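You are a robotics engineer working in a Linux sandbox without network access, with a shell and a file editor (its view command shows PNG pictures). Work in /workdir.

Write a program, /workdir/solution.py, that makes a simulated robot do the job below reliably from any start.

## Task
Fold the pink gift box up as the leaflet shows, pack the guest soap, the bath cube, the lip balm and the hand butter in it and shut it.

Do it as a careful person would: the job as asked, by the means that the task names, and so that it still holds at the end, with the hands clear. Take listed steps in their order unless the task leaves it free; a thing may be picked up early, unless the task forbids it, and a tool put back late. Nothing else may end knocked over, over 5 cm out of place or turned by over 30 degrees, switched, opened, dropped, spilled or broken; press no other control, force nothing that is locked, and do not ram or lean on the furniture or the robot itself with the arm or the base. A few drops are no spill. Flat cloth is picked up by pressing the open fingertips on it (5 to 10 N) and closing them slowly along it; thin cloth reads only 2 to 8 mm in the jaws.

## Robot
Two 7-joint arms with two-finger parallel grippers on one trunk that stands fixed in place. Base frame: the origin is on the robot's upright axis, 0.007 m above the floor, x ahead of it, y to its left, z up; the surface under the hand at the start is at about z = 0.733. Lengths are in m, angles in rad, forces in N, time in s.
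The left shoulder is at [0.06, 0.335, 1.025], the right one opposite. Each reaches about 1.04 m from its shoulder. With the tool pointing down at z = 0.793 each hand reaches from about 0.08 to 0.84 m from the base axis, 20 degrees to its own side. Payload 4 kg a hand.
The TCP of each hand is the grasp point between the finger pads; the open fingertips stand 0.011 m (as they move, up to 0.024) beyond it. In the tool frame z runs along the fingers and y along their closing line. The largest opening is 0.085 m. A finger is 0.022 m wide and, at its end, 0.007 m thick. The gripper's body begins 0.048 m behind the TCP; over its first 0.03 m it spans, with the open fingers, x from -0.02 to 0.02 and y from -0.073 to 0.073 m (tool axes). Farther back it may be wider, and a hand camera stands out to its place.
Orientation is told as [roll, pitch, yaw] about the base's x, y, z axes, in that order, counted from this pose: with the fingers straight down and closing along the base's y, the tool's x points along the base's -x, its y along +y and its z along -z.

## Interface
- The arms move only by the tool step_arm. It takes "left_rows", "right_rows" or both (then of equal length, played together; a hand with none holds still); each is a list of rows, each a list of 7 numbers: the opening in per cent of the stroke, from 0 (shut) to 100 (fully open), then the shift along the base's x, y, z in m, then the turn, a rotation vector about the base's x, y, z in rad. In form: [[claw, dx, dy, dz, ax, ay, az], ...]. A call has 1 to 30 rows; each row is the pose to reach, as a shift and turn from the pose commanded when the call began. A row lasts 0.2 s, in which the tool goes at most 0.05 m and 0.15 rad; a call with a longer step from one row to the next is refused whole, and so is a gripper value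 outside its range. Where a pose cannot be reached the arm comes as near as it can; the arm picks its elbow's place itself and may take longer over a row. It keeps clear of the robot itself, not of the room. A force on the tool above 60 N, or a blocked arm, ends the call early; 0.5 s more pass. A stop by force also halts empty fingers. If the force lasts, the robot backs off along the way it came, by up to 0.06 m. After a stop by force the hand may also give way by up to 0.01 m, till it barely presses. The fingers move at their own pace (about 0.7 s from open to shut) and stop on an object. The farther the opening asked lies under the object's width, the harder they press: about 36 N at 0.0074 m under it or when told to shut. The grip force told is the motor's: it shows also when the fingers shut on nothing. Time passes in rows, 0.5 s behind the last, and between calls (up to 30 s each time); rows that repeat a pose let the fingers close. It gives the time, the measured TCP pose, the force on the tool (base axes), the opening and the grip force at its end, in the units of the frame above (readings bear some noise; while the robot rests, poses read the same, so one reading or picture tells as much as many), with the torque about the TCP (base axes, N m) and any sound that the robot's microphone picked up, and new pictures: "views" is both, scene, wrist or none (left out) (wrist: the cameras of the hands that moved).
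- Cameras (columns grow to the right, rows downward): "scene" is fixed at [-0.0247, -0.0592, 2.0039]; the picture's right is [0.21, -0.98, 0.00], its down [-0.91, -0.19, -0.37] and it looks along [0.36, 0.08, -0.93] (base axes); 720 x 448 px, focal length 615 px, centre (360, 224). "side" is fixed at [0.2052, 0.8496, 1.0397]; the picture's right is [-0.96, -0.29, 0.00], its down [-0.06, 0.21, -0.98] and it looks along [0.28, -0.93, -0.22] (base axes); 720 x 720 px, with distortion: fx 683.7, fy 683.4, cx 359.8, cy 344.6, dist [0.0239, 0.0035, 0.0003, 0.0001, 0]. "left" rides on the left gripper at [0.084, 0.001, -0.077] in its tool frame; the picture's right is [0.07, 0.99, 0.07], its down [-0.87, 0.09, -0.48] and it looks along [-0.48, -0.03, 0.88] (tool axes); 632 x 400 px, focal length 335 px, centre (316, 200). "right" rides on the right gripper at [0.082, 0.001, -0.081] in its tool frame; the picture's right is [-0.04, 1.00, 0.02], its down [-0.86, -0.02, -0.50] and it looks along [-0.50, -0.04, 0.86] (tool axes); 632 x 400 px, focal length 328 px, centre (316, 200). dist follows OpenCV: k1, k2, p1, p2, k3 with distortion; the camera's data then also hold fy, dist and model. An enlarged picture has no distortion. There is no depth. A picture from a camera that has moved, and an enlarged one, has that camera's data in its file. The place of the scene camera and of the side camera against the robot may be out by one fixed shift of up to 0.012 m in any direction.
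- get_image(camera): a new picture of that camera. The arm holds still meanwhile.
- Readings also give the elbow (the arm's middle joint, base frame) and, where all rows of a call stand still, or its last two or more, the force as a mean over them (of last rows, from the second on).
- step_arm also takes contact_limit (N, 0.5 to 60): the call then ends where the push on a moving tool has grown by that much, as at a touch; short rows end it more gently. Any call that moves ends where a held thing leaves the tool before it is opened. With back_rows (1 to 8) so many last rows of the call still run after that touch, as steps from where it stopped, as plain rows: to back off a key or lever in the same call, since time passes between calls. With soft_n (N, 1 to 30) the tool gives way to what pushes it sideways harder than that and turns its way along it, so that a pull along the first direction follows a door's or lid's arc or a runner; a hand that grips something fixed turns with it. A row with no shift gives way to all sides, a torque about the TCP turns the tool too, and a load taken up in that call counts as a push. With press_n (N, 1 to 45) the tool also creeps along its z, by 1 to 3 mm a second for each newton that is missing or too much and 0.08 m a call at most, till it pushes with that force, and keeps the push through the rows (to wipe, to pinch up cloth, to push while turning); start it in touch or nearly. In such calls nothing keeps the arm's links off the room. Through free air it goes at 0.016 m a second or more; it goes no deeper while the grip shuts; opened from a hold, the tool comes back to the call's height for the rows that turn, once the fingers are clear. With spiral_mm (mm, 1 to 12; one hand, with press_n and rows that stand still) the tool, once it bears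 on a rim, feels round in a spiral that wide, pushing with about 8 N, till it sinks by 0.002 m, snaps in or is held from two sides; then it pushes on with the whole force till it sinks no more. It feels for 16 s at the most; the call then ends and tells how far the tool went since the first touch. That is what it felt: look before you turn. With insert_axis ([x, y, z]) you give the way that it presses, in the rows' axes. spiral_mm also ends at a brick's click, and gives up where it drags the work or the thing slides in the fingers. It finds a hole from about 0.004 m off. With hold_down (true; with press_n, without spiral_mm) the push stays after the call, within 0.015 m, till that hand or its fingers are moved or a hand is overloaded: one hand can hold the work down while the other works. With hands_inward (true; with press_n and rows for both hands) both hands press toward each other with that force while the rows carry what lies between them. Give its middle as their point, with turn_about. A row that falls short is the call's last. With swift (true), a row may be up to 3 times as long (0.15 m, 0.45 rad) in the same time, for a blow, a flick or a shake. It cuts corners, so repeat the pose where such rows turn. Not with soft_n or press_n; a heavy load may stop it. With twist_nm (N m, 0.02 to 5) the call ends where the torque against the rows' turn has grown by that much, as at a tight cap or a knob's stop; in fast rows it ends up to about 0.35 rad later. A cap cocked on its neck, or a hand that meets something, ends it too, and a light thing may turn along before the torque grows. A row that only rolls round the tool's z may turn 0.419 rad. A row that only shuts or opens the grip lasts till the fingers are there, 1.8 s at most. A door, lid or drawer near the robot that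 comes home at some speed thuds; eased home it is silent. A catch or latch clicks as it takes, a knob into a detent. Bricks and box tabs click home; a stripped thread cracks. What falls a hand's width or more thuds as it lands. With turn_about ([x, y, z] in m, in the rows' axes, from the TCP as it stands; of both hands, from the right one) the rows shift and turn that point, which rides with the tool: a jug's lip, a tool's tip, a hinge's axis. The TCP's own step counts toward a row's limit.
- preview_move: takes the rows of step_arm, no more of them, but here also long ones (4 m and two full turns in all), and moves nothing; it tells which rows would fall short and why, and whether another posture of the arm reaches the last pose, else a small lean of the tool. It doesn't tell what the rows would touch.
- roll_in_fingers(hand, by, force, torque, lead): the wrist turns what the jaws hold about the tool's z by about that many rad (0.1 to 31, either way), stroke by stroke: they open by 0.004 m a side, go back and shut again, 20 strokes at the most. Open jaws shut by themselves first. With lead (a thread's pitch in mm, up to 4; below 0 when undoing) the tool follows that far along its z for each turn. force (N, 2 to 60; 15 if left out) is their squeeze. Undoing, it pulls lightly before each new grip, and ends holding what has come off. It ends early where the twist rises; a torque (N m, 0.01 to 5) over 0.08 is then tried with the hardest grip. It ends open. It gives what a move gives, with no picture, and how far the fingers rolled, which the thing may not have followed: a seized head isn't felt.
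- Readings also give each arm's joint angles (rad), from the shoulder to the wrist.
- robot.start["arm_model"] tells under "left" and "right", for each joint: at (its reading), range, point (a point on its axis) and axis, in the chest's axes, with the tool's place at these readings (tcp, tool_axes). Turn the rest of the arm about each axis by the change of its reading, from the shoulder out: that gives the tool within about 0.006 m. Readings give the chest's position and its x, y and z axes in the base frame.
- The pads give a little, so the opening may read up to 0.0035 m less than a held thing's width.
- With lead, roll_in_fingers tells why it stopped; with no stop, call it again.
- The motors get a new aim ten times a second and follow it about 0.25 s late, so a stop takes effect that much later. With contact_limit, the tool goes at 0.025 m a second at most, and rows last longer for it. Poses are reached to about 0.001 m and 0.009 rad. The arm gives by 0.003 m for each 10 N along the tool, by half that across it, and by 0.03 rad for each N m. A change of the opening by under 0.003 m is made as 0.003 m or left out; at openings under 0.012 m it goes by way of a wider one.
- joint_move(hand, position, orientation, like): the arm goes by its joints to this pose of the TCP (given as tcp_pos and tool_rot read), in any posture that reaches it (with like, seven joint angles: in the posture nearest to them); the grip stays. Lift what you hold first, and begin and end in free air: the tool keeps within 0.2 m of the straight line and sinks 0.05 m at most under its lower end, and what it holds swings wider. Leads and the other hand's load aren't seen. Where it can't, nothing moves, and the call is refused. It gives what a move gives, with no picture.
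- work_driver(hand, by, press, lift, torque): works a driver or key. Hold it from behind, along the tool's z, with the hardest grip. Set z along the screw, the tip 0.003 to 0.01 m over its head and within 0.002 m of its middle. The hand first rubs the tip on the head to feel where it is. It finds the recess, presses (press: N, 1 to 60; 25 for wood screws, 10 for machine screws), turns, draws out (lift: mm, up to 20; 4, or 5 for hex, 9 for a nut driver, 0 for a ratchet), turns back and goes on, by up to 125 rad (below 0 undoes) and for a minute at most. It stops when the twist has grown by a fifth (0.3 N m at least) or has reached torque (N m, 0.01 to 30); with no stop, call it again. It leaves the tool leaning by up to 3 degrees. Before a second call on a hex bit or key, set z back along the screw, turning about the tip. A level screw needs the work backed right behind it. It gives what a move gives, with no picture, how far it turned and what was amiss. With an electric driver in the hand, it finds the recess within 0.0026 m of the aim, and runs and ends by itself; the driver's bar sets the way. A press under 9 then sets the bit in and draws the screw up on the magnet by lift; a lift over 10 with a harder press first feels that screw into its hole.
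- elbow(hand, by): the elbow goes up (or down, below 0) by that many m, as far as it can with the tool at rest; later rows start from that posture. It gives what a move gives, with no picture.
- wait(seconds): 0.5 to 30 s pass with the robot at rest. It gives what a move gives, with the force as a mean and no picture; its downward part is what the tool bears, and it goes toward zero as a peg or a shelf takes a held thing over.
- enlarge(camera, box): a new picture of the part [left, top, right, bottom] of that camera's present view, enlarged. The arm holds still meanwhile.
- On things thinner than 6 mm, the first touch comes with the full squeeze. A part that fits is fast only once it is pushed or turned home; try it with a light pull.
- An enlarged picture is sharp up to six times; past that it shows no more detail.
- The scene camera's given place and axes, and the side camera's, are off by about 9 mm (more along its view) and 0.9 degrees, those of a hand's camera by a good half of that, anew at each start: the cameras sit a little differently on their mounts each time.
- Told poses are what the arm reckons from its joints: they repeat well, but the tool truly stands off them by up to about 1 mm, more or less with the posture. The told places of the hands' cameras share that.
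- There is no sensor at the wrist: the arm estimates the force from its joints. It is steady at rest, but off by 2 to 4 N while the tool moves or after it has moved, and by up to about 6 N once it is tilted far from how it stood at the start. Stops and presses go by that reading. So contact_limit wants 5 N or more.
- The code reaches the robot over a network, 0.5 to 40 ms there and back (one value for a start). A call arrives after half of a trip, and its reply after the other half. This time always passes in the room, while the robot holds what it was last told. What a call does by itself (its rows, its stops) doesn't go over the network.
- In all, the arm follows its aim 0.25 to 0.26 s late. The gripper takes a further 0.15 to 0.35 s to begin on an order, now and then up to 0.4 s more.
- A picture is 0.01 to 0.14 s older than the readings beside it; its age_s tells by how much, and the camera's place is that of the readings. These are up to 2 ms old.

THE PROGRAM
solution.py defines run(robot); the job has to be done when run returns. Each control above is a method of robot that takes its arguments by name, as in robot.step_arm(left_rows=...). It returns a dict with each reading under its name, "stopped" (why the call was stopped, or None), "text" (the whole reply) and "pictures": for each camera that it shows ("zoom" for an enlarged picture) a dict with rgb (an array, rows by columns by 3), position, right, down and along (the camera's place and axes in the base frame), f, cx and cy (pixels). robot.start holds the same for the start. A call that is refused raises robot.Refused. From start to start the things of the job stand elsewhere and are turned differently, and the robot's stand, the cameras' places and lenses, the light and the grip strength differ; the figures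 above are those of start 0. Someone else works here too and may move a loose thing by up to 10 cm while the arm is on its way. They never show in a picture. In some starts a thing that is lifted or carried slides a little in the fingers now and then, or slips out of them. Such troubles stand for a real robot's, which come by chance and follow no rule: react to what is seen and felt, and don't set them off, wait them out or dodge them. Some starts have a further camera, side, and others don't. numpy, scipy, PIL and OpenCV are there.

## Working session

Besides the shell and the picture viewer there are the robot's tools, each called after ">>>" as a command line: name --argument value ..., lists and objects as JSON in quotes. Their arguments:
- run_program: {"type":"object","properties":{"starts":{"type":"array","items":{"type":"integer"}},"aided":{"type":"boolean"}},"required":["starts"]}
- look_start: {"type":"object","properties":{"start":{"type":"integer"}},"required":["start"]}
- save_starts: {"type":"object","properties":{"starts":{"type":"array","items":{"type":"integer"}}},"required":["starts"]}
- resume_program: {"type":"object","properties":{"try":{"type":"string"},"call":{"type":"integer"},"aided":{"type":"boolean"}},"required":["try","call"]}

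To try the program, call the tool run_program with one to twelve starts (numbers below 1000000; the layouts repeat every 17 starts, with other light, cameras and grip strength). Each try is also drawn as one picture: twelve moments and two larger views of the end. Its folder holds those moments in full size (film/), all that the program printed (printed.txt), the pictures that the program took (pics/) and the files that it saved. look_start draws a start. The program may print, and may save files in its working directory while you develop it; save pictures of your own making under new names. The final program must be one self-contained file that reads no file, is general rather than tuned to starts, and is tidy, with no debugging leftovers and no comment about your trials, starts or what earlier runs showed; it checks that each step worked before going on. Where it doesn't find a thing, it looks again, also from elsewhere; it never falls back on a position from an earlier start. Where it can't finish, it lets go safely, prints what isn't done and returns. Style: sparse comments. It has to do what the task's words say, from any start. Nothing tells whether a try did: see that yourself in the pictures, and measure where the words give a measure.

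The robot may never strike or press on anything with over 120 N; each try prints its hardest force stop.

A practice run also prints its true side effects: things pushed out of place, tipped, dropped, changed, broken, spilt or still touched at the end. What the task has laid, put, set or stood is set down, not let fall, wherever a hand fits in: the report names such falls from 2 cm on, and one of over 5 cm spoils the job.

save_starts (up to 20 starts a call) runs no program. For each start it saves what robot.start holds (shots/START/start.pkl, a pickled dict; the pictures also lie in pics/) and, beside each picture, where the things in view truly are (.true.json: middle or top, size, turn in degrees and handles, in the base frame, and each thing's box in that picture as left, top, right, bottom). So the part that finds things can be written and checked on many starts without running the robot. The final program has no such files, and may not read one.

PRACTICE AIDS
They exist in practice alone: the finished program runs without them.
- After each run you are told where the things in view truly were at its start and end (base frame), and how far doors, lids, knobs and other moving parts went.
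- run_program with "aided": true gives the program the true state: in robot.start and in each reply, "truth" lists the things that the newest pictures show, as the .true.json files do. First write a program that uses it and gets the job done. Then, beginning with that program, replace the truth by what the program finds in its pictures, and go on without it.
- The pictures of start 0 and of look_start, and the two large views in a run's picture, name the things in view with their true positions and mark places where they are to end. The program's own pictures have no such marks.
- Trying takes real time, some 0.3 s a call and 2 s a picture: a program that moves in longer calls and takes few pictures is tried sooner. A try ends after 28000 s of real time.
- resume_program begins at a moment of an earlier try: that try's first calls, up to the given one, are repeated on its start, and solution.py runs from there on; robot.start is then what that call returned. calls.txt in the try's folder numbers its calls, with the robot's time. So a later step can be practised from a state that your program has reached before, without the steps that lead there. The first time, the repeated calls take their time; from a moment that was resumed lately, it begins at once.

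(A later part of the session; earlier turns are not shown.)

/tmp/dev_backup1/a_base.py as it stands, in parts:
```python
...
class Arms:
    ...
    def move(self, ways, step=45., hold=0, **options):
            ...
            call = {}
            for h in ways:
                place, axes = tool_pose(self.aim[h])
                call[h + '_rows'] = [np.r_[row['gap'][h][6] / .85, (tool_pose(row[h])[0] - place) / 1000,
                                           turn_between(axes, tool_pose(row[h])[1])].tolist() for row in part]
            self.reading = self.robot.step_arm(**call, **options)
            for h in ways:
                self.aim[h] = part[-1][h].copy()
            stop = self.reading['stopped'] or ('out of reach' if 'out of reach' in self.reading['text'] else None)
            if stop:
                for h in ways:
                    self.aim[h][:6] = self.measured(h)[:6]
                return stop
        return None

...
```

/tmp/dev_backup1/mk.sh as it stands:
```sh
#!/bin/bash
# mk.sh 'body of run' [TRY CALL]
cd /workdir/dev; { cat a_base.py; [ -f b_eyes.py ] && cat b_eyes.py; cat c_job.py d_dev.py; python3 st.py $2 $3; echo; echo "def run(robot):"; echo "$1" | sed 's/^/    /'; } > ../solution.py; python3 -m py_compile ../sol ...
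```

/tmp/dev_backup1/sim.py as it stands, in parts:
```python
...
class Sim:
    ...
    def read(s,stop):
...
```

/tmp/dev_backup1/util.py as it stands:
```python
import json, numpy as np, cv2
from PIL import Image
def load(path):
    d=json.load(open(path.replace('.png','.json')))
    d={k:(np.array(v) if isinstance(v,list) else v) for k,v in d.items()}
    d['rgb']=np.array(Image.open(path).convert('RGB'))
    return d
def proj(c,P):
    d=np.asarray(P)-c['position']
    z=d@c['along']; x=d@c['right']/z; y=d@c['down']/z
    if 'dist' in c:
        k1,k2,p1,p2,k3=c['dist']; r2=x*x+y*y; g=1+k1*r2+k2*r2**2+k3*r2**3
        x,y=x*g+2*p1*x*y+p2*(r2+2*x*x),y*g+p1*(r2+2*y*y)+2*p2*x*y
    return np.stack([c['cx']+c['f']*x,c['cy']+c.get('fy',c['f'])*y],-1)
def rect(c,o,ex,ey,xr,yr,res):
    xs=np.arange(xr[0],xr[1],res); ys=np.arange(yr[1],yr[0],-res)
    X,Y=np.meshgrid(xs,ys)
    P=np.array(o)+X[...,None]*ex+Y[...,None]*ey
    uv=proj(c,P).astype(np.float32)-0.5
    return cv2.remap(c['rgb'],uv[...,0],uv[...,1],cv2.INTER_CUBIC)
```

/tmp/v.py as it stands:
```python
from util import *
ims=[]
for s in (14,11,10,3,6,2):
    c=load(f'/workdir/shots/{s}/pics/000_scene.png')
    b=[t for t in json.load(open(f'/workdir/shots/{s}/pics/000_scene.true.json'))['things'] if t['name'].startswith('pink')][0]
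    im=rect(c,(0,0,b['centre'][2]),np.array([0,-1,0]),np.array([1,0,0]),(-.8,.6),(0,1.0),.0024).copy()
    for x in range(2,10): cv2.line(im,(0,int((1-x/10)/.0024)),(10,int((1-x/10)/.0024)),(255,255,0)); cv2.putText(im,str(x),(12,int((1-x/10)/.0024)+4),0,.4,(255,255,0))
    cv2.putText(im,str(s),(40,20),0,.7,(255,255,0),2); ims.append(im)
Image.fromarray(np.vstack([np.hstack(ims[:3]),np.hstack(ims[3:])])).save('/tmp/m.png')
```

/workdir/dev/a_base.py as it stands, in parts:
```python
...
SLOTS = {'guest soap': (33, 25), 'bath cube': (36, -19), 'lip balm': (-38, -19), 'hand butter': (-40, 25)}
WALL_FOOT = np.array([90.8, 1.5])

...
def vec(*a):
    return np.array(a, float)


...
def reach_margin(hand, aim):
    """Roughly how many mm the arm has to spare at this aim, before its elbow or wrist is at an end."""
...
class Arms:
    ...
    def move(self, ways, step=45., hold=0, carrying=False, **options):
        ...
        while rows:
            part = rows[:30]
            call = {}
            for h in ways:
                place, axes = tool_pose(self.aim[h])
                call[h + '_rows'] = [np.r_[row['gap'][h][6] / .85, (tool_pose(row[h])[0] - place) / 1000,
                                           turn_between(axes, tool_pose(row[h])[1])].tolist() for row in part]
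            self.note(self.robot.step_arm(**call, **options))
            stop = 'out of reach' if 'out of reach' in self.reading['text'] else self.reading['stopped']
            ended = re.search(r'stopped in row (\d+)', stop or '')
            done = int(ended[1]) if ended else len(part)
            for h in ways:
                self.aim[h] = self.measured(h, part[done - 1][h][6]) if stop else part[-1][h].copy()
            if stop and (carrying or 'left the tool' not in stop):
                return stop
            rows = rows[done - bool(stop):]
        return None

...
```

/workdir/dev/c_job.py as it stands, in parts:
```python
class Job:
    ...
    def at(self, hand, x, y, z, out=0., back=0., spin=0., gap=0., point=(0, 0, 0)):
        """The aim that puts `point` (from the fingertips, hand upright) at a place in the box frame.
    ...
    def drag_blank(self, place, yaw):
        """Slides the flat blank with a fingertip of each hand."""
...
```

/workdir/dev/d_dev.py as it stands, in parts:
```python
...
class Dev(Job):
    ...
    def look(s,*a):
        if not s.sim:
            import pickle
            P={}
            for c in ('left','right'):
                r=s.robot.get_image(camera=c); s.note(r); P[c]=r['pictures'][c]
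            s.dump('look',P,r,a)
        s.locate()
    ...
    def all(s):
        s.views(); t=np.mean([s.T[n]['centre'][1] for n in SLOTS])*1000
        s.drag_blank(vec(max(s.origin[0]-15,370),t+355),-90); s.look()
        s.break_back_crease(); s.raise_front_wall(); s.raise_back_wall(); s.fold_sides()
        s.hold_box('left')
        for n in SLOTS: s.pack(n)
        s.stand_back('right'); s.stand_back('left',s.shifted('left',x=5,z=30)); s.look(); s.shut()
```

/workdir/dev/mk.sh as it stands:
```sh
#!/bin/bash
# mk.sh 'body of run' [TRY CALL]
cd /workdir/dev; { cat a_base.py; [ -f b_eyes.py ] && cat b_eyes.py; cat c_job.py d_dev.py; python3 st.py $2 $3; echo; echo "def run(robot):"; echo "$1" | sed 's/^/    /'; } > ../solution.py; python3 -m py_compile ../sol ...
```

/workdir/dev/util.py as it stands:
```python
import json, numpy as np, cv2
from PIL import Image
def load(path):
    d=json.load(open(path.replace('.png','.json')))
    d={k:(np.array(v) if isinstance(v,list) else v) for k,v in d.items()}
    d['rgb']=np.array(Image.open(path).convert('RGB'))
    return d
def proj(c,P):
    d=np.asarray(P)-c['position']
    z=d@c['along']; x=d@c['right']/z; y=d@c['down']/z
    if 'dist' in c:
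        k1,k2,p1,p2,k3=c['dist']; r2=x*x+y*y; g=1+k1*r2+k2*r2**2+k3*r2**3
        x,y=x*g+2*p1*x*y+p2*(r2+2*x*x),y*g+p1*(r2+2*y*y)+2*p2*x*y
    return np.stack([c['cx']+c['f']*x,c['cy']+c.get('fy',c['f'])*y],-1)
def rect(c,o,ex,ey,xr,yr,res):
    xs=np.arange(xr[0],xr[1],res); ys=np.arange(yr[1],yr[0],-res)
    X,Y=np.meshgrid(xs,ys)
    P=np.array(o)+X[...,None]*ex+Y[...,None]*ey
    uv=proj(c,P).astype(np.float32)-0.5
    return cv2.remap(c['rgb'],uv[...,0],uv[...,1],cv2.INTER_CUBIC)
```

View /tmp/m.png

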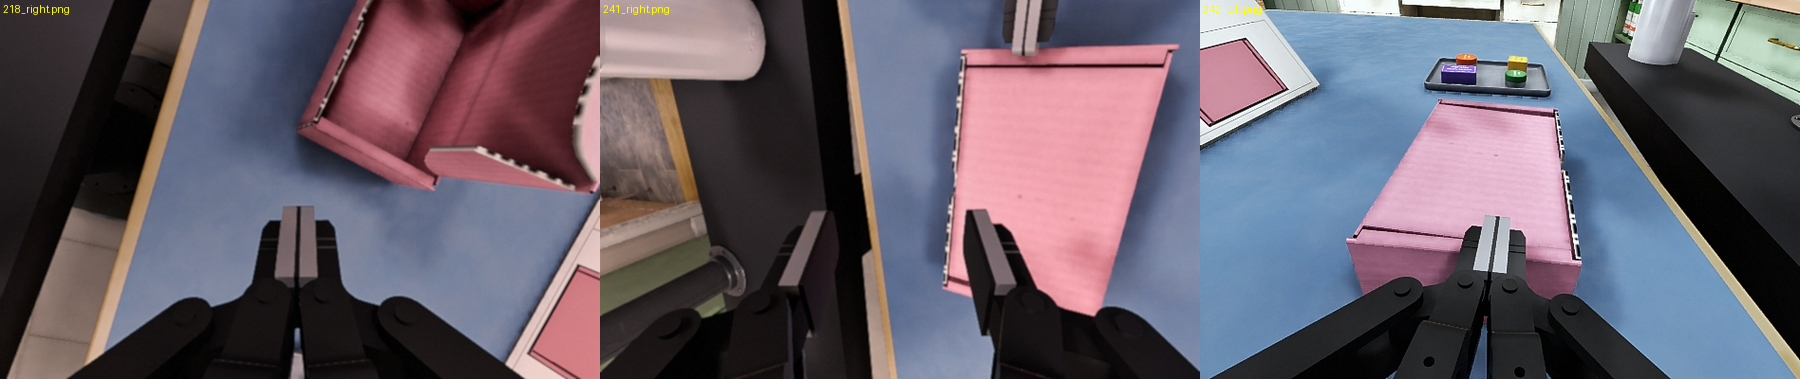

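```bash
cd /workdir/dev && cp /tmp/v.py v_.py && python3 v_.py; rm v_.py
```

```text
(no output)
```

View /tmp/m.png

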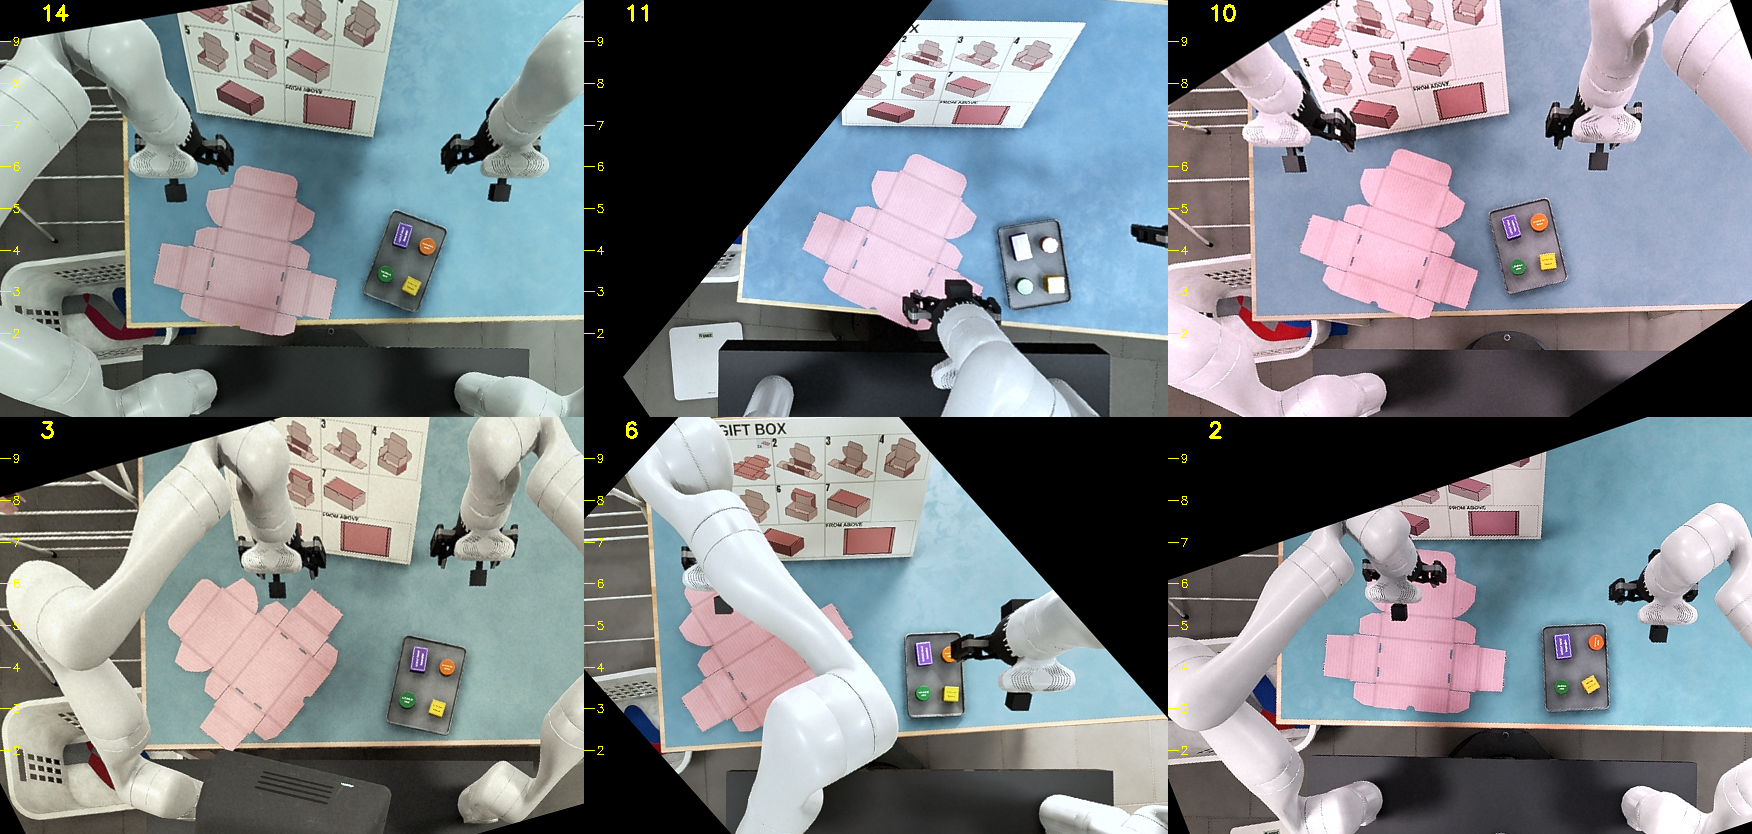

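```bash
cd /workdir/dev && python3 - <<'E'
s=open('a_base.py').read()
s=s.replace("""WALL_FOOT = np""","""HARDEST_AIMS = (('right', -17, -10, 177, 30, 34), ('right', 241, -6, 45, 42, 0), ('right', 105, 237, 18, 55, 0),
                ('right', 30, -39, 113, 0, -7), ('right', 120, 15, 16, 40, -14), ('left', 120, 15, 16, 40, -14),
                ('left', 75, 18, 16, 15, -14), ('left', 160, 110, 130, 60, 0))
WALL_FOOT = np""")
s=s.replace("""            stop = 'out of reach' if 'out of reach' in self.reading['text'] else self.reading['stopped']
""","""            stop = self.reading['stopped']
""")
open('a_base.py','w').write(s)
s=open('d_dev.py').read()
s=s.replace("""        s.drag_blank(vec(max(s.origin[0]-15,370),t+355),-90); s.look()
""","""        o,yw=s.origin.copy(),s.yaw; p=vec(max(s.origin[0]-25,372),t+355); s.origin=np.r_[p,o[2]]
        def ease(a):
            s.yaw=a; return min(reach_margin(q[0],s.at(*q)) for q in HARDEST_AIMS)
        a=max((-90,-93,-96,-99),key=ease); print('target',p,a,ease(a)); s.origin,s.yaw=o,yw
        s.drag_blank(p,a); s.look()
""")
open('d_dev.py','w').write(s)
E
grep -h -i "reach" ../runs/*/printed.txt | head -5 | cut -c1-300; ./mk.sh 'j=Dev(robot); j.all()'
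```

```text
t 9.0 l tip [ -50.2 -136.5   68.9] err [-0.2 -1.5 53.9] 0.3d F [ 0.7 -1.2 -0.3] gap 0.0 left hand out of reach, approached as far as the arm can: row 2 (row 2: joint 4 at its end (1 is at the shoulder); short by 0.019 m and 0.0 rad)
t 11.0 l tip [ -49.5 -134.8   58.7] err [ 0.5  0.2 68.7] 0.7d F [ 0.4  0.2 -0.4] gap 0.0 left hand out of reach, approached as far as the arm can: row 7 (row 7: joint 4 at its end (1 is at the shoulder); short by 0.004 m and 0.0 rad)
left hand out of reach, approached as far as the arm can: row 7 (row 7: joint 4 at its end (1 is at the shoulder); short by 0.004 m and 0.0 rad)
24.4 crease Le[1 -0 15]F[0 2 3] Re[0 -0 29]F[2 -1 0] right hand out of reach, approached as far as the arm can: row 2 (row 2: the arm would meet the robot's body; short by 0.009 m and 0.0 rad)
right hand would fall short: row 1 (row 1: the arm would meet the robot's body; short by 0.024 m and 0.07 rad; no clear posture reaches the last pose from here; it does with the tool turned by [0.0, 0.524, 0.0] rad about the base axes)
```

>>> run_program --starts '[3,5,14]' --aided true

```text
start 3: the program ran to its end; ended at 521 s after 318 calls; force stops 0; side effects: none; picture: runs/037_start3/film.png
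truly, at the start (base frame, m): pink gift box middle [0.373, 0.164, 0.744], turned -39.0 degrees; guest soap middle [0.397, -0.187, 0.757], turned -8.0 degrees; pink gift box inside top [0.376, 0.167, 0.746], turned -39.0 degrees; bath cube middle [0.281, -0.23, 0.758], turned -108.0 degrees; lip balm middle [0.302, -0.16, 0.756], turned -102.0 degrees; hand butter middle [0.378, -0.253, 0.758], turned -102.0 degrees; pink gift box right outer wall middle [0.467, 0.089, 0.744], turned to -0.0 degrees (shut 90.0, open 0.0); pink gift box right wall top middle [0.492, 0.068, 0.744], turned to 0.0 degrees (shut 90.0, open 0.0); pink gift box right front ear middle [0.408, 0.031, 0.744], turned to -0.0 degrees (shut 90.0, open 0.0); pink gift box right inner wall middle [0.517, 0.048, 0.744], turned to 0.0 degrees (shut 90.0, open 0.0); pink gift box right back ear middle [0.511, 0.158, 0.744], turned to 0.0 degrees (shut 90.0, open 0.0); gift tray middle [0.34, -0.206, 0.749], turned -102.0 degrees; pink gift box front wall middle [0.321, 0.1, 0.744], turned to 0.0 degrees (shut 90.0, open 0.0); pink gift box back wall middle [0.426, 0.229, 0.744], turned to -0.0 degrees (shut 90.0, open 0.0); pink gift box right lid wing middle [0.555, 0.229, 0.744], turned to 0.0 degrees (shut 90.0, open 0.0); leaflet middle [0.749, 0.03, 0.876], turned -98.0 degrees
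truly, at the end (base frame, m): pink gift box middle [0.325, 0.035, 0.744], turned -71.0 degrees; guest soap middle [0.355, 0.022, 0.756], turned 107.0 degrees; pink gift box inside top [0.329, 0.037, 0.746], turned -71.0 degrees; bath cube middle [0.281, -0.23, 0.758], turned -108.0 degrees; lip balm middle [0.337, -0.201, 0.756], turned -102.0 degrees; hand butter middle [0.378, -0.253, 0.758], turned -102.0 degrees; pink gift box right lid wing middle [0.406, -0.043, 0.856], turned to 7.0 degrees (shut 90.0, open 0.0); pink gift box left lid wing middle [0.341, 0.148, 0.856], turned to 1.4 degrees (shut 90.0, open 0.0); pink gift box tuck flap middle [0.376, 0.053, 0.933], turned to -1.2 degrees (shut 90.0, open 0.0); pink gift box right wall top middle [0.354, -0.048, 0.802], turned to 93.2 degrees (shut 90.0, open 0.0); pink gift box right outer wall middle [0.355, -0.051, 0.774], turned to 89.5 degrees (shut 90.0, open 0.0); pink gift box right inner wall middle [0.352, -0.044, 0.774], turned to 86.0 degrees (shut 90.0, open 0.0); pink gift box left wall top middle [0.283, 0.156, 0.793], turned to 47.9 degrees (shut 90.0, open 0.0); pink gift box right front ear middle [0.326, -0.057, 0.772], turned to 89.5 degrees (shut 90.0, open 0.0); pink gift box lid middle [0.375, 0.053, 0.855], turned to -1.0 degrees (shut 90.0, open 0.0); pink gift box right back ear middle [0.382, -0.038, 0.772], turned to 89.5 degrees (shut 90.0, open 0.0)
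truly, parts that move: pink gift box right outer wall turns from 90 (shut) to 0 (open) degrees: -0 at the start, -0 to 90.5 on the way, 89.5 at the end; pink gift box right wall top turns from 90 (shut) to 0 (open) degrees: 0 at the start, 0 to 98.8 on the way, 93.2 at the end; pink gift box right front ear turns from 90 (shut) to 0 (open) degrees: -0 at the start, -31.8 to 158.4 on the way, 89.5 at the end; pink gift box right inner wall turns from 90 (shut) to 0 (open) degrees: 0 at the start, 0 to 100 on the way, 86 at the end; pink gift box right back ear turns from 90 (shut) to 0 (open) degrees: 0 at the start, -55.5 to 158.1 on the way, 89.5 at the end; pink gift box front wall turns from 90 (shut) to 0 (open) degrees: 0 at the start, 0 to 147.8 on the way, 91.2 at the end; pink gift box back wall turns from 90 (shut) to 0 (open) degrees: -0 at the start, -0 to 155.3 on the way, 91 at the end; pink gift box right lid wing turns from 90 (shut) to 0 (open) degrees: 0 at the start, 0 to 10.6 on the way, 7 at the end
0 0 4]F[1 -3 9] Lgap39.2 box[9 -12 0 0 0] lbe=110 low=56 lwt=41 liw=79 lfe=110
407.5 t_wall Le[0 -0 3]F[-0 -3 10] Lgap37.6 box[9 -12 0 0 0] lfe=108
408.2 t_wall Le[0 -0 5]F[-1 -4 15] Lgap37.6 box[9 -12 0 0 0]
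409.9 k_flap Re[-2 1 46]F[3 -2 -1] lbe=109
411.2 k_flap Re[-2 1 46]F[4 -1 0]
412.8 k_flap Re[-2 1 45]F[3 -2 1] lfe=106
416.3 k_flap Re[-0 3 47]F[2 -1 2] the right upper arm leant on something, up to 20 N
420.8 k_flap lfe=104 the right upper arm leant on something, up to 20 N
423.6 k_flap Re[-2 2 46]F[3 -2 1] liw=78 the right upper arm leant on something, up to 18 N
425.1 k_flap Re[-2 1 46]F[2 -2 1]
428.3 k_flap Re[-2 1 46]F[2 -1 0] lbe=107
429.8 d_wing Re[-3 1 45]F[2 -1 1] lfe=103
433.8 d_wing Re[-0 1 48]F[6 -1 2] Rgap62.4 box[-2 2 0 1 0] rlG=10 l=5
435.6 d_wing Re[-1 1 48]F[6 -1 5] Rgap33.5 box[-2 2 0 1 0] l=-2
442.1 d_wing box[-2 2 0 1 0] fw=91 lbe=106
444.0 d_wing Re[-1 0 48]F[5 -1 6] Rgap62.4 box[-2 2 0 1 0] l=5
446.3 d_wing Re[-2 0 46]F[3 -2 -0] bw=91 rlG=7 l=-1
448.1 d_wing Re[-2 2 46]F[4 -2 1] lbe=104
449.5 all_go Le[0 -0 2]F[-2 -2 6] Lgap37.2
452.3 all_go Le[-1 -0 0]F[-1 -5 -2] lbe=91 low=52 lwt=48 liw=64 lfe=94
453.9 t_wall Re[-3 1 46]F[1 -0 2]
455.0 t_wall Re[-3 2 46]F[2 -1 2]
457.1 t_wall Re[-3 1 45]F[2 -1 2]
457.8 t_wall Re[-3 1 45]F[2 -1 2]
459.4 d_wing Le[-0 -1 -0]F[-2 -5 -2]
462.7 d_wing Le[-0 0 0]F[-4 -6 -1] box[46 -21 0 11 0] l=1
464.5 d_wing Le[0 0 -0]F[-3 -5 -2] box[46 -21 0 11 0]
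471.0 d_wing box[46 -21 0 11 0]
472.1 d_wing Le[0 -0 -0]F[-3 -6 -2] box[47 -23 0 12 0] llG=2
474.4 d_wing Le[-1 -0 0]F[-2 -5 -3] box[47 -23 0 12 0]
475.5 d_wing box[47 -23 0 12 0]
476.9 all_go Re[-2 2 45]F[1 -1 1]
479.3 all_go Re[-2 2 46]F[1 -2 1]
481.5 ld_box Le[-44 19 53]F[-2 -3 -1] Lrot[2 2 21] left hand out of reach, approached as far as the arm can: row 8 (row 8: joint 4 at its end (1 is at the shoulder); short by 0.011 m and 0.087 rad)
483.0 ld_box Le[-46 21 63]F[-2 -2 -1] Lrot[3 1 21] left hand out of reach, approached as far as the arm can: row 4 (row 4: joint 4 at its end (1 is at the shoulder); short by 0.004 m and 0.0 rad)
485.1 er_lid Re[-3 1 45]F[1 -1 1]
489.6 er_lid Re[-2 2 45]F[2 -2 1] box[1 -45 0 -2 0]
491.1 er_lid Re[-2 1 46]F[2 -3 1] box[1 -45 0 -2 0]
493.0 lid_in Re[-3 2 44]F[2 -2 1]
497.9 lid_in Re[-1 2 45]F[1 0 1] l=-1
499.7 lid_in Re[-3 2 45]F[1 -0 1]
502.6 lid_in Re[-3 2 46]F[1 -2 -0]
504.9 lid_in Re[-2 2 46]F[2 -1 1]
516.1 lid_in Re[-3 2 46]F[1 0 1]
518.2 lid_in Re[-2 2 46]F[2 -0 0]
521.2 shut Le[-46 22 64]F[-2 -4 -1] Lrot[-2 3 22]

start 5: the program crashed; ended at 38 s after 24 calls; force stops 0; side effects: none; picture: runs/037_start5/film.png
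truly, at the start (base frame, m): pink gift box middle [0.489, 0.091, 0.741], turned -42.0 degrees; guest soap middle [0.477, -0.267, 0.753], turned 9.0 degrees; pink gift box inside top [0.492, 0.094, 0.742], turned -42.0 degrees; bath cube middle [0.376, -0.353, 0.754], turned -150.0 degrees; lip balm middle [0.379, -0.269, 0.753], turned -85.0 degrees; hand butter middle [0.492, -0.328, 0.755], turned 161.0 degrees; gift tray middle [0.428, -0.3, 0.745], turned -85.0 degrees; pink gift box front wall middle [0.434, 0.03, 0.741], turned to 0.0 degrees (shut 90.0, open 0.0); pink gift box left front ear middle [0.352, 0.104, 0.741], turned to -0.0 degrees (shut 90.0, open 0.0); pink gift box left outer wall middle [0.4, 0.171, 0.741], turned to -0.0 degrees (shut 90.0, open 0.0); pink gift box back wall middle [0.545, 0.153, 0.741], turned to -0.0 degrees (shut 90.0, open 0.0); pink gift box right front ear middle [0.518, -0.044, 0.741], turned to -0.0 degrees (shut 90.0, open 0.0); pink gift box right outer wall middle [0.579, 0.011, 0.741], turned to -0.0 degrees (shut 90.0, open 0.0); pink gift box left wall top middle [0.375, 0.193, 0.741], turned to 0.0 degrees (shut 90.0, open 0.0); pink gift box left back ear middle [0.461, 0.226, 0.741], turned to 0.0 degrees (shut 90.0, open 0.0); pink gift box right wall top middle [0.603, -0.01, 0.741], turned to 0.0 degrees (shut 90.0, open 0.0)
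truly, at the end (base frame, m): pink gift box middle [0.489, 0.091, 0.741], turned -42.0 degrees; guest soap middle [0.477, -0.267, 0.753], turned 9.0 degrees; pink gift box inside top [0.492, 0.094, 0.742], turned -42.0 degrees; bath cube middle [0.376, -0.353, 0.754], turned -150.0 degrees; lip balm middle [0.379, -0.269, 0.753], turned -85.0 degrees; hand butter middle [0.492, -0.328, 0.755], turned 161.0 degrees; pink gift box back wall middle [0.545, 0.153, 0.741], turned to -0.0 degrees (shut 90.0, open 0.0); pink gift box right outer wall middle [0.579, 0.011, 0.741], turned to -0.0 degrees (shut 90.0, open 0.0); pink gift box right back ear middle [0.626, 0.078, 0.741], turned to 0.0 degrees (shut 90.0, open 0.0); pink gift box front wall middle [0.434, 0.03, 0.741], turned to 0.0 degrees (shut 90.0, open 0.0); pink gift box right wall top middle [0.603, -0.01, 0.741], turned to 0.0 degrees (shut 90.0, open 0.0); pink gift box lid middle [0.599, 0.214, 0.741], turned to -0.0 degrees (shut 90.0, open 0.0); pink gift box right front ear middle [0.518, -0.044, 0.741], turned to -0.0 degrees (shut 90.0, open 0.0); pink gift box left back ear middle [0.461, 0.226, 0.741], turned to 0.0 degrees (shut 90.0, open 0.0); pink gift box left outer wall middle [0.4, 0.171, 0.741], turned to -0.0 degrees (shut 90.0, open 0.0); gift tray middle [0.428, -0.3, 0.745], turned -85.0 degrees
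truly, parts that move: pink gift box front wall turns from 90 (shut) to 0 (open) degrees: 0 at the start, 0 to 0 on the way, 0 at the end; pink gift box left front ear turns from 90 (shut) to 0 (open) degrees: -0 at the start, -0 to -0 on the way, -0 at the end; pink gift box left outer wall turns from 90 (shut) to 0 (open) degrees: -0 at the start, -0 to -0 on the way, -0 at the end; pink gift box back wall turns from 90 (shut) to 0 (open) degrees: -0 at the start, -0 to -0 on the way, -0 at the end; pink gift box right front ear turns from 90 (shut) to 0 (open) degrees: -0 at the start, -0 to -0 on the way, -0 at the end; pink gift box right outer wall turns from 90 (shut) to 0 (open) degrees: -0 at the start, -0 to -0 on the way, -0 at the end; pink gift box left wall top turns from 90 (shut) to 0 (open) degrees: 0 at the start, 0 to 0 on the way, 0 at the end; pink gift box left back ear turns from 90 (shut) to 0 (open) degrees: 0 at the start, 0 to 0 on the way, 0 at the end
2.3 views Le[65 -9 48]F[2 -1 0] Lrot[0 -14 -30] Re[134 1 52]F[-0 -1 0] Rrot[-0 17 38] box[0 0 1 48 0] right hand out of reach, approached as far as the arm can: row 8 (row 8: joint 6, 7 at its end (1 is at the shoulder); short by 0.029 m and 0.157 rad)
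5.2 views Le[69 -4 52]F[-3 -1 -1] Lrot[-14 -0 -29] box[0 0 1 48 0]
10.3 views Le[69 -12 52]F[-0 -1 0] Lrot[14 -0 -31] box[0 0 1 48 0]
13.2 views Le[65 -8 49]F[-0 -1 -2] Lrot[-0 -14 -30] box[0 0 1 48 0]
16.1 views Re[129 6 56]F[0 -1 0] Rrot[-17 0 37] box[0 0 1 48 0]
18.8 views Re[136 -76 56]F[1 -1 0] Rrot[-8 15 155] box[0 0 1 48 0] right hand out of reach, approached as far as the arm can: row 8 (row 8: joint 6, 7 at its end (1 is at the shoulder); short by 0.003 m and 0.052 rad)
21.9 views Re[129 -74 59]F[-1 -1 0] Rrot[-17 -7 150] box[0 0 1 48 0]
target [464.    50.75] -93 88.17123449854921
24.4 _blank Le[64 -7 50]F[-2 0 1] Lrot[4 -13 -30] Re[128 -74 58]F[0 -1 -2] Rrot[6 -17 -203] box[-42 23 1 51 0]
25.3 _blank Le[64 -7 50]F[-2 1 1] Lrot[4 -13 -31] Re[128 -74 59]F[-1 -1 1] Rrot[5 -17 -204] box[-42 23 1 51 0]
26.4 _blank Le[64 -6 51]F[-1 0 1] Lrot[4 -13 -30] Re[128 -74 59]F[-0 -1 0] Rrot[5 -17 -204] box[-42 23 1 51 0]
30.1 _blank Le[64 -1 51]F[-1 1 0] Lrot[-8 -12 -29] Re[129 -68 59]F[-1 -0 -0] Rrot[-10 -14 -206] box[-42 23 1 51 0]
32.2 _blank Le[66 -5 49]F[-1 -1 0] Lrot[-1 -14 -30] Re[133 -67 59]F[-0 -2 0] Rrot[-18 -6 150] box[-42 23 1 51 0]
34.7 crease Le[40 -51 51]F[-4 -2 0] Lrot[-10 -11 -26] Re[26 -143 58]F[-0 0 1] Rrot[-4 -17 -204]
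35.6 _table Re[26 -144 58]F[-0 -1 1] Rrot[-4 -17 -204]
37.9 _table Re[26 -143 58]F[-0 0 1] Rrot[-4 -17 -204]
Traceback (most recent call last):
  File "solution.py", line 656, in run
    j=Dev(robot); j.all()
                  ~~~~~^^
  File "solution.py", line 650, in all
    s.break_back_crease(); s.raise_front_wall(); s.raise_back_wall(); s.fold_sides()
    ~~~~~~~~~~~~~~~~~~~^^
  File "solution.py", line 263, in break_back_crease
    table = self.feel_table()
  File "solution.py", line 257, in feel_table
    raise Failed('the table was not felt where the cameras show it')
<run_path>.Failed: the table was not felt where the cameras show it

start 14: the program ran to its end; ended at 515 s after 317 calls; force stops 0; side effects: none; picture: runs/037_start14/film.png
truly, at the start (base frame, m): pink gift box middle [0.316, 0.218, 0.748], turned -101.0 degrees; guest soap middle [0.425, -0.152, 0.76], turned -16.0 degrees; pink gift box inside top [0.32, 0.217, 0.75], turned -101.0 degrees; bath cube middle [0.307, -0.173, 0.761], turned -116.0 degrees; lip balm middle [0.334, -0.113, 0.76], turned -110.0 degrees; hand butter middle [0.399, -0.209, 0.761], turned -110.0 degrees; pink gift box left lid wing middle [0.497, 0.285, 0.748], turned to 0.0 degrees (shut 90.0, open 0.0); pink gift box lid middle [0.477, 0.186, 0.748], turned to -0.0 degrees (shut 90.0, open 0.0); pink gift box left back ear middle [0.418, 0.311, 0.748], turned to 0.0 degrees (shut 90.0, open 0.0); pink gift box back wall middle [0.398, 0.202, 0.748], turned to -0.0 degrees (shut 90.0, open 0.0); pink gift box tuck flap middle [0.554, 0.171, 0.748], turned to -0.0 degrees (shut 90.0, open 0.0); gift tray middle [0.367, -0.16, 0.753], turned -110.0 degrees; pink gift box left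 outer wall middle [0.339, 0.336, 0.748], turned to -0.0 degrees (shut 90.0, open 0.0); pink gift box right lid wing middle [0.458, 0.087, 0.748], turned to 0.0 degrees (shut 90.0, open 0.0); pink gift box left wall top middle [0.346, 0.368, 0.748], turned to 0.0 degrees (shut 90.0, open 0.0); pink gift box left inner wall middle [0.352, 0.399, 0.748], turned to 0.0 degrees (shut 90.0, open 0.0)
truly, at the end (base frame, m): pink gift box middle [0.317, 0.188, 0.748], turned -99.0 degrees; guest soap middle [0.34, 0.162, 0.759], turned 85.0 degrees; pink gift box inside top [0.321, 0.187, 0.75], turned -99.0 degrees; bath cube middle [0.295, 0.161, 0.76], turned -100.0 degrees; lip balm middle [0.306, 0.234, 0.759], turned -120.0 degrees; hand butter middle [0.354, 0.226, 0.76], turned -119.0 degrees; pink gift box right lid wing middle [0.335, 0.106, 0.858], turned to 93.6 degrees (shut 90.0, open 0.0); pink gift box left lid wing middle [0.36, 0.26, 0.858], turned to 94.9 degrees (shut 90.0, open 0.0); pink gift box right wall top middle [0.298, 0.064, 0.798], turned to 51.9 degrees (shut 90.0, open 0.0); pink gift box right inner wall middle [0.302, 0.093, 0.805], turned to 66.6 degrees (shut 90.0, open 0.0); pink gift box left wall top middle [0.331, 0.275, 0.806], turned to 90.1 degrees (shut 90.0, open 0.0); pink gift box right outer wall middle [0.3, 0.081, 0.771], turned to 52.1 degrees (shut 90.0, open 0.0); pink gift box left outer wall middle [0.332, 0.278, 0.778], turned to 89.5 degrees (shut 90.0, open 0.0); pink gift box tuck flap middle [0.346, 0.184, 0.927], turned to 48.0 degrees (shut 90.0, open 0.0); pink gift box right front ear middle [0.273, 0.107, 0.776], turned to 90.3 degrees (shut 90.0, open 0.0); pink gift box left inner wall middle [0.331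, 0.271, 0.778], turned to 89.1 degrees (shut 90.0, open 0.0)
truly, parts that move: pink gift box left lid wing turns from 90 (shut) to 0 (open) degrees: 0 at the start, 0 to 160.9 on the way, 94.9 at the end; pink gift box lid turns from 90 (shut) to 0 (open) degrees: -0 at the start, -1.6 to 8.1 on the way, 4.4 at the end; pink gift box left back ear turns from 90 (shut) to 0 (open) degrees: 0 at the start, -41.2 to 155 on the way, 89.5 at the end; pink gift box back wall turns from 90 (shut) to 0 (open) degrees: -0 at the start, -0 to 152 on the way, 89 at the end; pink gift box tuck flap turns from 90 (shut) to 0 (open) degrees: -0 at the start, -0 to 103.4 on the way, 48 at the end; pink gift box left outer wall turns from 90 (shut) to 0 (open) degrees: -0 at the start, -0.1 to 90.1 on the way, 89.5 at the end; pink gift box right lid wing turns from 90 (shut) to 0 (open) degrees: 0 at the start, -7.8 to 159.1 on the way, 93.6 at the end; pink gift box left wall top turns from 90 (shut) to 0 (open) degrees: 0 at the start, 0 to 98.3 on the way, 90.1 at the end
 l_side Le[-2 -0 2]F[-1 -1 0] Lgap9.4 lwt=70 liw=110
313.3 l_side Le[0 -1 2]F[3 0 -1] lwt=80 liw=100 heard: click, click
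314.4 l_side Le[0 -0 2]F[1 2 0]
315.8 l_side Le[-0 -0 2]F[-1 2 -3] liw=98
316.7 l_side Le[-0 -0 2]F[-1 1 1]
319.6 l_side Le[1 -0 7]F[-2 -5 16] lwt=90 liw=90
322.9 _sides Le[-0 -1 3]F[-1 -0 -2] box[4 -1 -0 0 0]
326.1 ld_box Le[1 -1 2]F[-2 -0 2]
327.8 ld_box box[6 1 -0 0 0]
330.5 pack bw=88
334.0 pack Rgap52.9
338.4 pack Rgap52.9
339.7 pack Rgap52.9
340.9 pack Re[-0 -0 2]F[0 -2 -0] Rgap52.9 box[-0 2 0 0 0]
342.2 pack box[-0 3 0 -1 0]
343.3 pack box[-0 3 0 -1 0]
344.4 pack box[-0 3 0 -1 0] l=-1
350.6 pack Rgap33.8
353.7 pack Rgap33.8
355.1 pack Rgap33.8
356.9 pack Re[-0 -0 2]F[-1 0 0] Rgap33.8
366.1 pack Rgap37.4
370.0 pack Re[-0 -1 2]F[-0 -1 -3] Rgap37.4
371.4 pack Rgap37.4
372.6 pack Rgap37.4
382.8 pack Rgap38.5
386.7 pack Rgap38.5
388.0 pack Rgap38.5
389.2 pack Rgap38.5
390.5 pack riw=108
391.6 pack Re[-0 -0 1]F[-0 -1 -4]
392.6 pack Re[0 -1 0]F[1 -1 -5]
400.3 t_wall Le[-0 0 2]F[0 0 0]
401.4 t_wall Le[1 -0 2]F[-3 -0 1]
403.0 t_wall Le[0 -0 2]F[-2 -0 1] Lgap3.2 fw=89
403.7 t_wall Le[0 -0 4]F[-3 -1 7] Lgap3.2
412.1 k_flap Re[-0 -2 6]F[-0 -4 9] Rgap3.2 l=7 tf=103 rlG=-8
418.9 k_flap Re[-0 -0 -1]F[-4 -2 -5] Rgap3.2 box[1 1 4 0 4] l=0 tf=54 rlG=-1 fw=91
420.4 k_flap bw=91 fw=90
428.6 d_wing box[-2 1 -0 1 0] rlG=135
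430.4 d_wing rlG=159
437.0 d_wing riw=106
438.6 d_wing rlG=131
441.1 d_wing bw=89 rlG=94
443.7 all_go Le[-0 -0 2]F[-3 0 -1]
445.4 all_go Le[-1 -1 2]F[2 -2 1]
448.2 t_wall box[1 2 -0 1 0] rlG=96
450.1 t_wall Rgap2.9 rlG=94
450.8 t_wall Rgap2.9
452.4 d_wing Le[-0 -1 2]F[-2 -1 1]
455.8 d_wing Le[0 -0 2]F[-3 -2 -0] llG=134
457.1 d_wing Le[-1 -0 2]F[-3 0 1] llG=160 rwt=70
463.6 d_wing riw=71 rwt=61 row=84
465.2 d_wing Le[-0 -0 2]F[-2 -2 -0] llG=132
467.6 d_wing Le[-0 -0 2]F[0 -1 -1] llG=95 rlG=92
468.7 d_wing Le[-1 0 2]F[-1 -1 -0]
470.1 all_go box[0 6 -0 2 0] riw=74 rwt=58
471.9 all_go box[1 6 -0 2 0] riw=63 rwt=54 row=52
475.1 ld_box Le[0 -1 3]F[-1 -1 1]
476.9 ld_box Le[0 0 2]F[-3 -1 0] box[6 1 -0 0 0]
484.9 er_lid box[-1 -56 -0 -4 0] bw=91
486.8 er_lid box[-1 -56 -0 -4 0]
488.9 lid_in box[-2 -1 -0 0 0] l=7 tf=88
493.0 lid_in box[-2 -7 -0 -3 0] tf=96 rlG=94
494.7 lid_in box[-1 -6 -0 -3 0] l=5 tf=62
496.8 lid_in box[-2 -19 -0 -1 0] l=3 tf=56
499.1 lid_in box[-2 -19 -0 -1 0]
507.7 lid_in box[-2 -19 -0 -1 0]
510.2 lid_in box[-2 -19 1 -1 1] tf=52
512.3 lid_in box[-0 -4 -0 0 0] l=4 bw=89 rwt=52
515.4 shut Le[-0 -0 2]F[-0 -1 -1] tf=48 riw=67
```

```bash
cd /workdir/runs; awk '$1<325 || $1=="target"' 037_start14/printed.txt | sed 's/ [LR]e\[-\?[01] -\?[01] -\?[012]\]F\[-\?[0-4] -\?[0-4] -\?[0-4]\]//g' | awk 'NF>2' | cut -c1-200
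```

```text
3.1 views box[0 0 0 -11 0]
6.1 views box[0 0 0 -11 0]
11.1 views box[0 0 0 -11 0]
14.2 views box[0 0 0 -11 0]
17.2 views box[0 0 0 -11 0]
22.2 views box[0 0 0 -11 0]
25.2 views box[0 0 0 -11 0]
target [372.   193.25] -96 21.499182960103553
27.0 _blank box[-19 -58 0 -5 0]
28.0 _blank box[-19 -58 0 -5 0]
29.1 _blank Le[0 1 7]F[-2 -2 19] Re[-0 -0 8]F[3 -3 14] box[-19 -58 0 -5 0]
31.6 _blank Le[-1 2 7]F[-4 0 21] Re[-2 -5 8]F[1 -8 15] box[-2 -4 0 -2 0]
33.6 _blank box[-1 -4 0 -1 0]
39.4 _table stopped in row 6 (right hand): the force on the tool changed by as much as was asked; the commanded pose now lies on the row's line, as far along as the tool go
41.3 crease Le[0 0 9]F[-6 -4 20]
42.8 crease Re[-1 -7 1]F[2 -10 1] box[1 3 -0 0 0]
45.6 crease Re[-0 -7 3]F[4 -10 3] box[1 17 36 0 40] bw=40 fw=8
48.6 crease box[1 17 36 0 40]
50.9 crease box[1 7 15 0 16] bw=16 fw=1
53.6 crease box[1 7 15 0 16]
56.2 t_wall box[1 7 15 0 16]
58.0 t_wall box[-1 4 15 -1 16]
60.1 t_wall Le[1 1 10]F[-0 -2 27] box[0 5 -0 1 0] fw=23
61.8 t_wall Re[0 -2 -0]F[-1 -3 -5] box[0 5 -0 1 0] fw=54
64.2 t_wall fw=126
65.2 d_wall Re[-1 -3 2]F[-1 -8 -1] lfe=-2 rfe=-2 fw=136
66.1 d_wall Re[-1 -6 5]F[1 -9 4] lfe=-16 rfe=-16 fw=143
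66.8 d_wall Re[-1 -6 5]F[1 -11 5] lfe=-25 rfe=-25 fw=146
67.5 d_wall Re[-2 -3 4]F[-0 -7 4] lfe=-27 rfe=-27
77.6 t_wall lfe=-13 rfe=-13 fw=86
82.7 t_wall box[-1 2 12 0 12]
83.9 t_wall Le[1 -0 13]F[-2 -6 32]
91.7 k_wall l=7 lwt=2
95.1 k_wall Re[0 2 0]F[-1 1 -1] l=1 bw=126
96.0 d_wall Re[0 5 2]F[1 4 1] lbe=-2 bw=136
96.9 d_wall Re[-0 10 7]F[2 8 8] box[0 -2 0 0 0] lbe=-6 bw=140 rbe=-5
97.9 d_wall Re[-1 15 13]F[5 11 18] box[0 -2 0 -1 0] lbe=-12 bw=144 rbe=-12
98.6 d_wall Re[-1 16 16]F[4 13 20] box[0 -3 0 -1 0] lbe=-18 bw=146 rbe=-18
99.3 d_wall Re[-1 17 18]F[5 14 22] box[0 -3 0 -1 0] lbe=-23 bw=148 rbe=-23
100.0 d_wall Re[-1 17 17]F[7 14 24] box[0 -4 0 -1 0] lbe=-28 bw=150 rbe=-28
100.8 d_wall Re[-1 17 18]F[6 14 22] box[0 -4 0 -1 0] lbe=-32 rbe=-32
101.5 d_wall Re[-1 18 18]F[7 14 24] box[0 -4 0 -1 0] lbe=-38 bw=152 rbe=-38 fw=85
102.2 d_wall Re[-1 3 5]F[1 2 7] box[0 -4 0 -1 0] l=-1 lbe=-41 rbe=-41
109.8 d_wall box[0 -4 0 -1 0]
112.7 k_wall box[0 -4 0 -1 0] l=3 lbe=-21
116.6 k_wall box[0 -4 0 -1 0] bw=90
118.7 k_wall box[0 -4 0 -1 0]
121.9 _sides lwt=1 rbe=-21
126.4 t_wall Lgap2.9 box[-2 -0 -0 0 0] l=1 fw=90
127.2 t_wall Le[0 0 2]F[0 -3 6] Lgap2.9 box[-2 1 -0 0 0] bw=88
135.4 nt_ear Re[0 0 0]F[-0 -0 -5] rfe=160
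141.9 nt_ear bw=87
144.6 nt_ear rfe=94
153.1 ck_ear rbe=68
155.7 ck_ear bw=82 rbe=156
164.8 ck_ear rbe=92
169.5 all_go fw=87
176.0 t_wall Rgap2.9 fw=90
176.8 t_wall Rgap2.9
184.1 nt_ear lfe=159
192.6 nt_ear lfe=94
198.3 ck_ear lbe=68
200.8 ck_ear lbe=155
207.3 ck_ear bw=77
209.8 ck_ear lbe=91
216.9 k_wall box[0 -1 2 0 2] l=6 bw=92 fw=92
220.4 k_wall box[0 -1 2 0 2]
221.7 k_wall l=2 bw=90 fw=90
223.5 k_wall bw=88
228.4 t_side Rgap2.9 box[-1 -0 12 0 6] row=4 fw=87
229.5 t_side box[-1 -0 12 0 6] low=2
230.3 t_side Rgap2.9 low=10 lwt=5 liw=5 row=1 fw=90
232.0 t_side low=40 lwt=8 liw=7
235.6 e_side low=38 lwt=1 liw=1
240.6 all_go fw=87
247.2 t_wall Lgap2.9 fw=90
248.0 t_wall Le[-0 0 2]F[-1 -2 8] Lgap2.9
251.0 t_side Lgap2.9 box[1 -1 11 0 6] bw=86 fw=86
252.1 t_side box[1 0 11 0 6] row=3
252.8 t_side Le[-1 -0 2]F[-5 -3 6] Lgap2.9 riw=5 rwt=6 row=10 fw=90
254.6 t_side riw=7 rwt=8 row=41
256.8 l_side row=83
259.0 l_side riw=11 rwt=91 row=88
265.5 l_side riw=9 rwt=92
268.5 l_side riw=58 rwt=98 row=89 rfe=90
271.2 l_side riw=62 rbe=90
272.8 l_side riw=85 rwt=81
274.6 l_side riw=93 rwt=77
276.1 l_side riw=104 rwt=71
277.8 l_side riw=109
278.9 l_side Re[-1 1 7]F[0 -0 9]
284.8 l_side Re[-2 -0 9]F[3 -1 16] rwt=69
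286.1 all_go fw=87
293.9 t_side low=48
296.1 l_side low=84 lwt=4 liw=4
298.2 l_side Le[-0 -0 3]F[-2 1 3] low=87 lwt=88 liw=10
306.9 l_side Le[0 -1 3]F[2 2 0] low=90 lwt=98 liw=56
308.3 l_side liw=62 lfe=91
309.7 l_side Le[2 0 3]F[4 1 -1] Lgap25.9 lwt=93 liw=69
310.7 l_side Le[1 0 3]F[3 0 2] box[-1 1 2 0 1] lwt=76 liw=93
311.6 l_side Le[-2 -0 2]F[-1 -1 0] Lgap9.4 lwt=70 liw=110
313.3 l_side lwt=80 liw=100 heard: click, click
315.8 l_side liw=98
319.6 l_side Le[1 -0 7]F[-2 -5 16] lwt=90 liw=90
322.9 _sides Le[-0 -1 3]F[-1 -0 -2] box[4 -1 -0 0 0]
```

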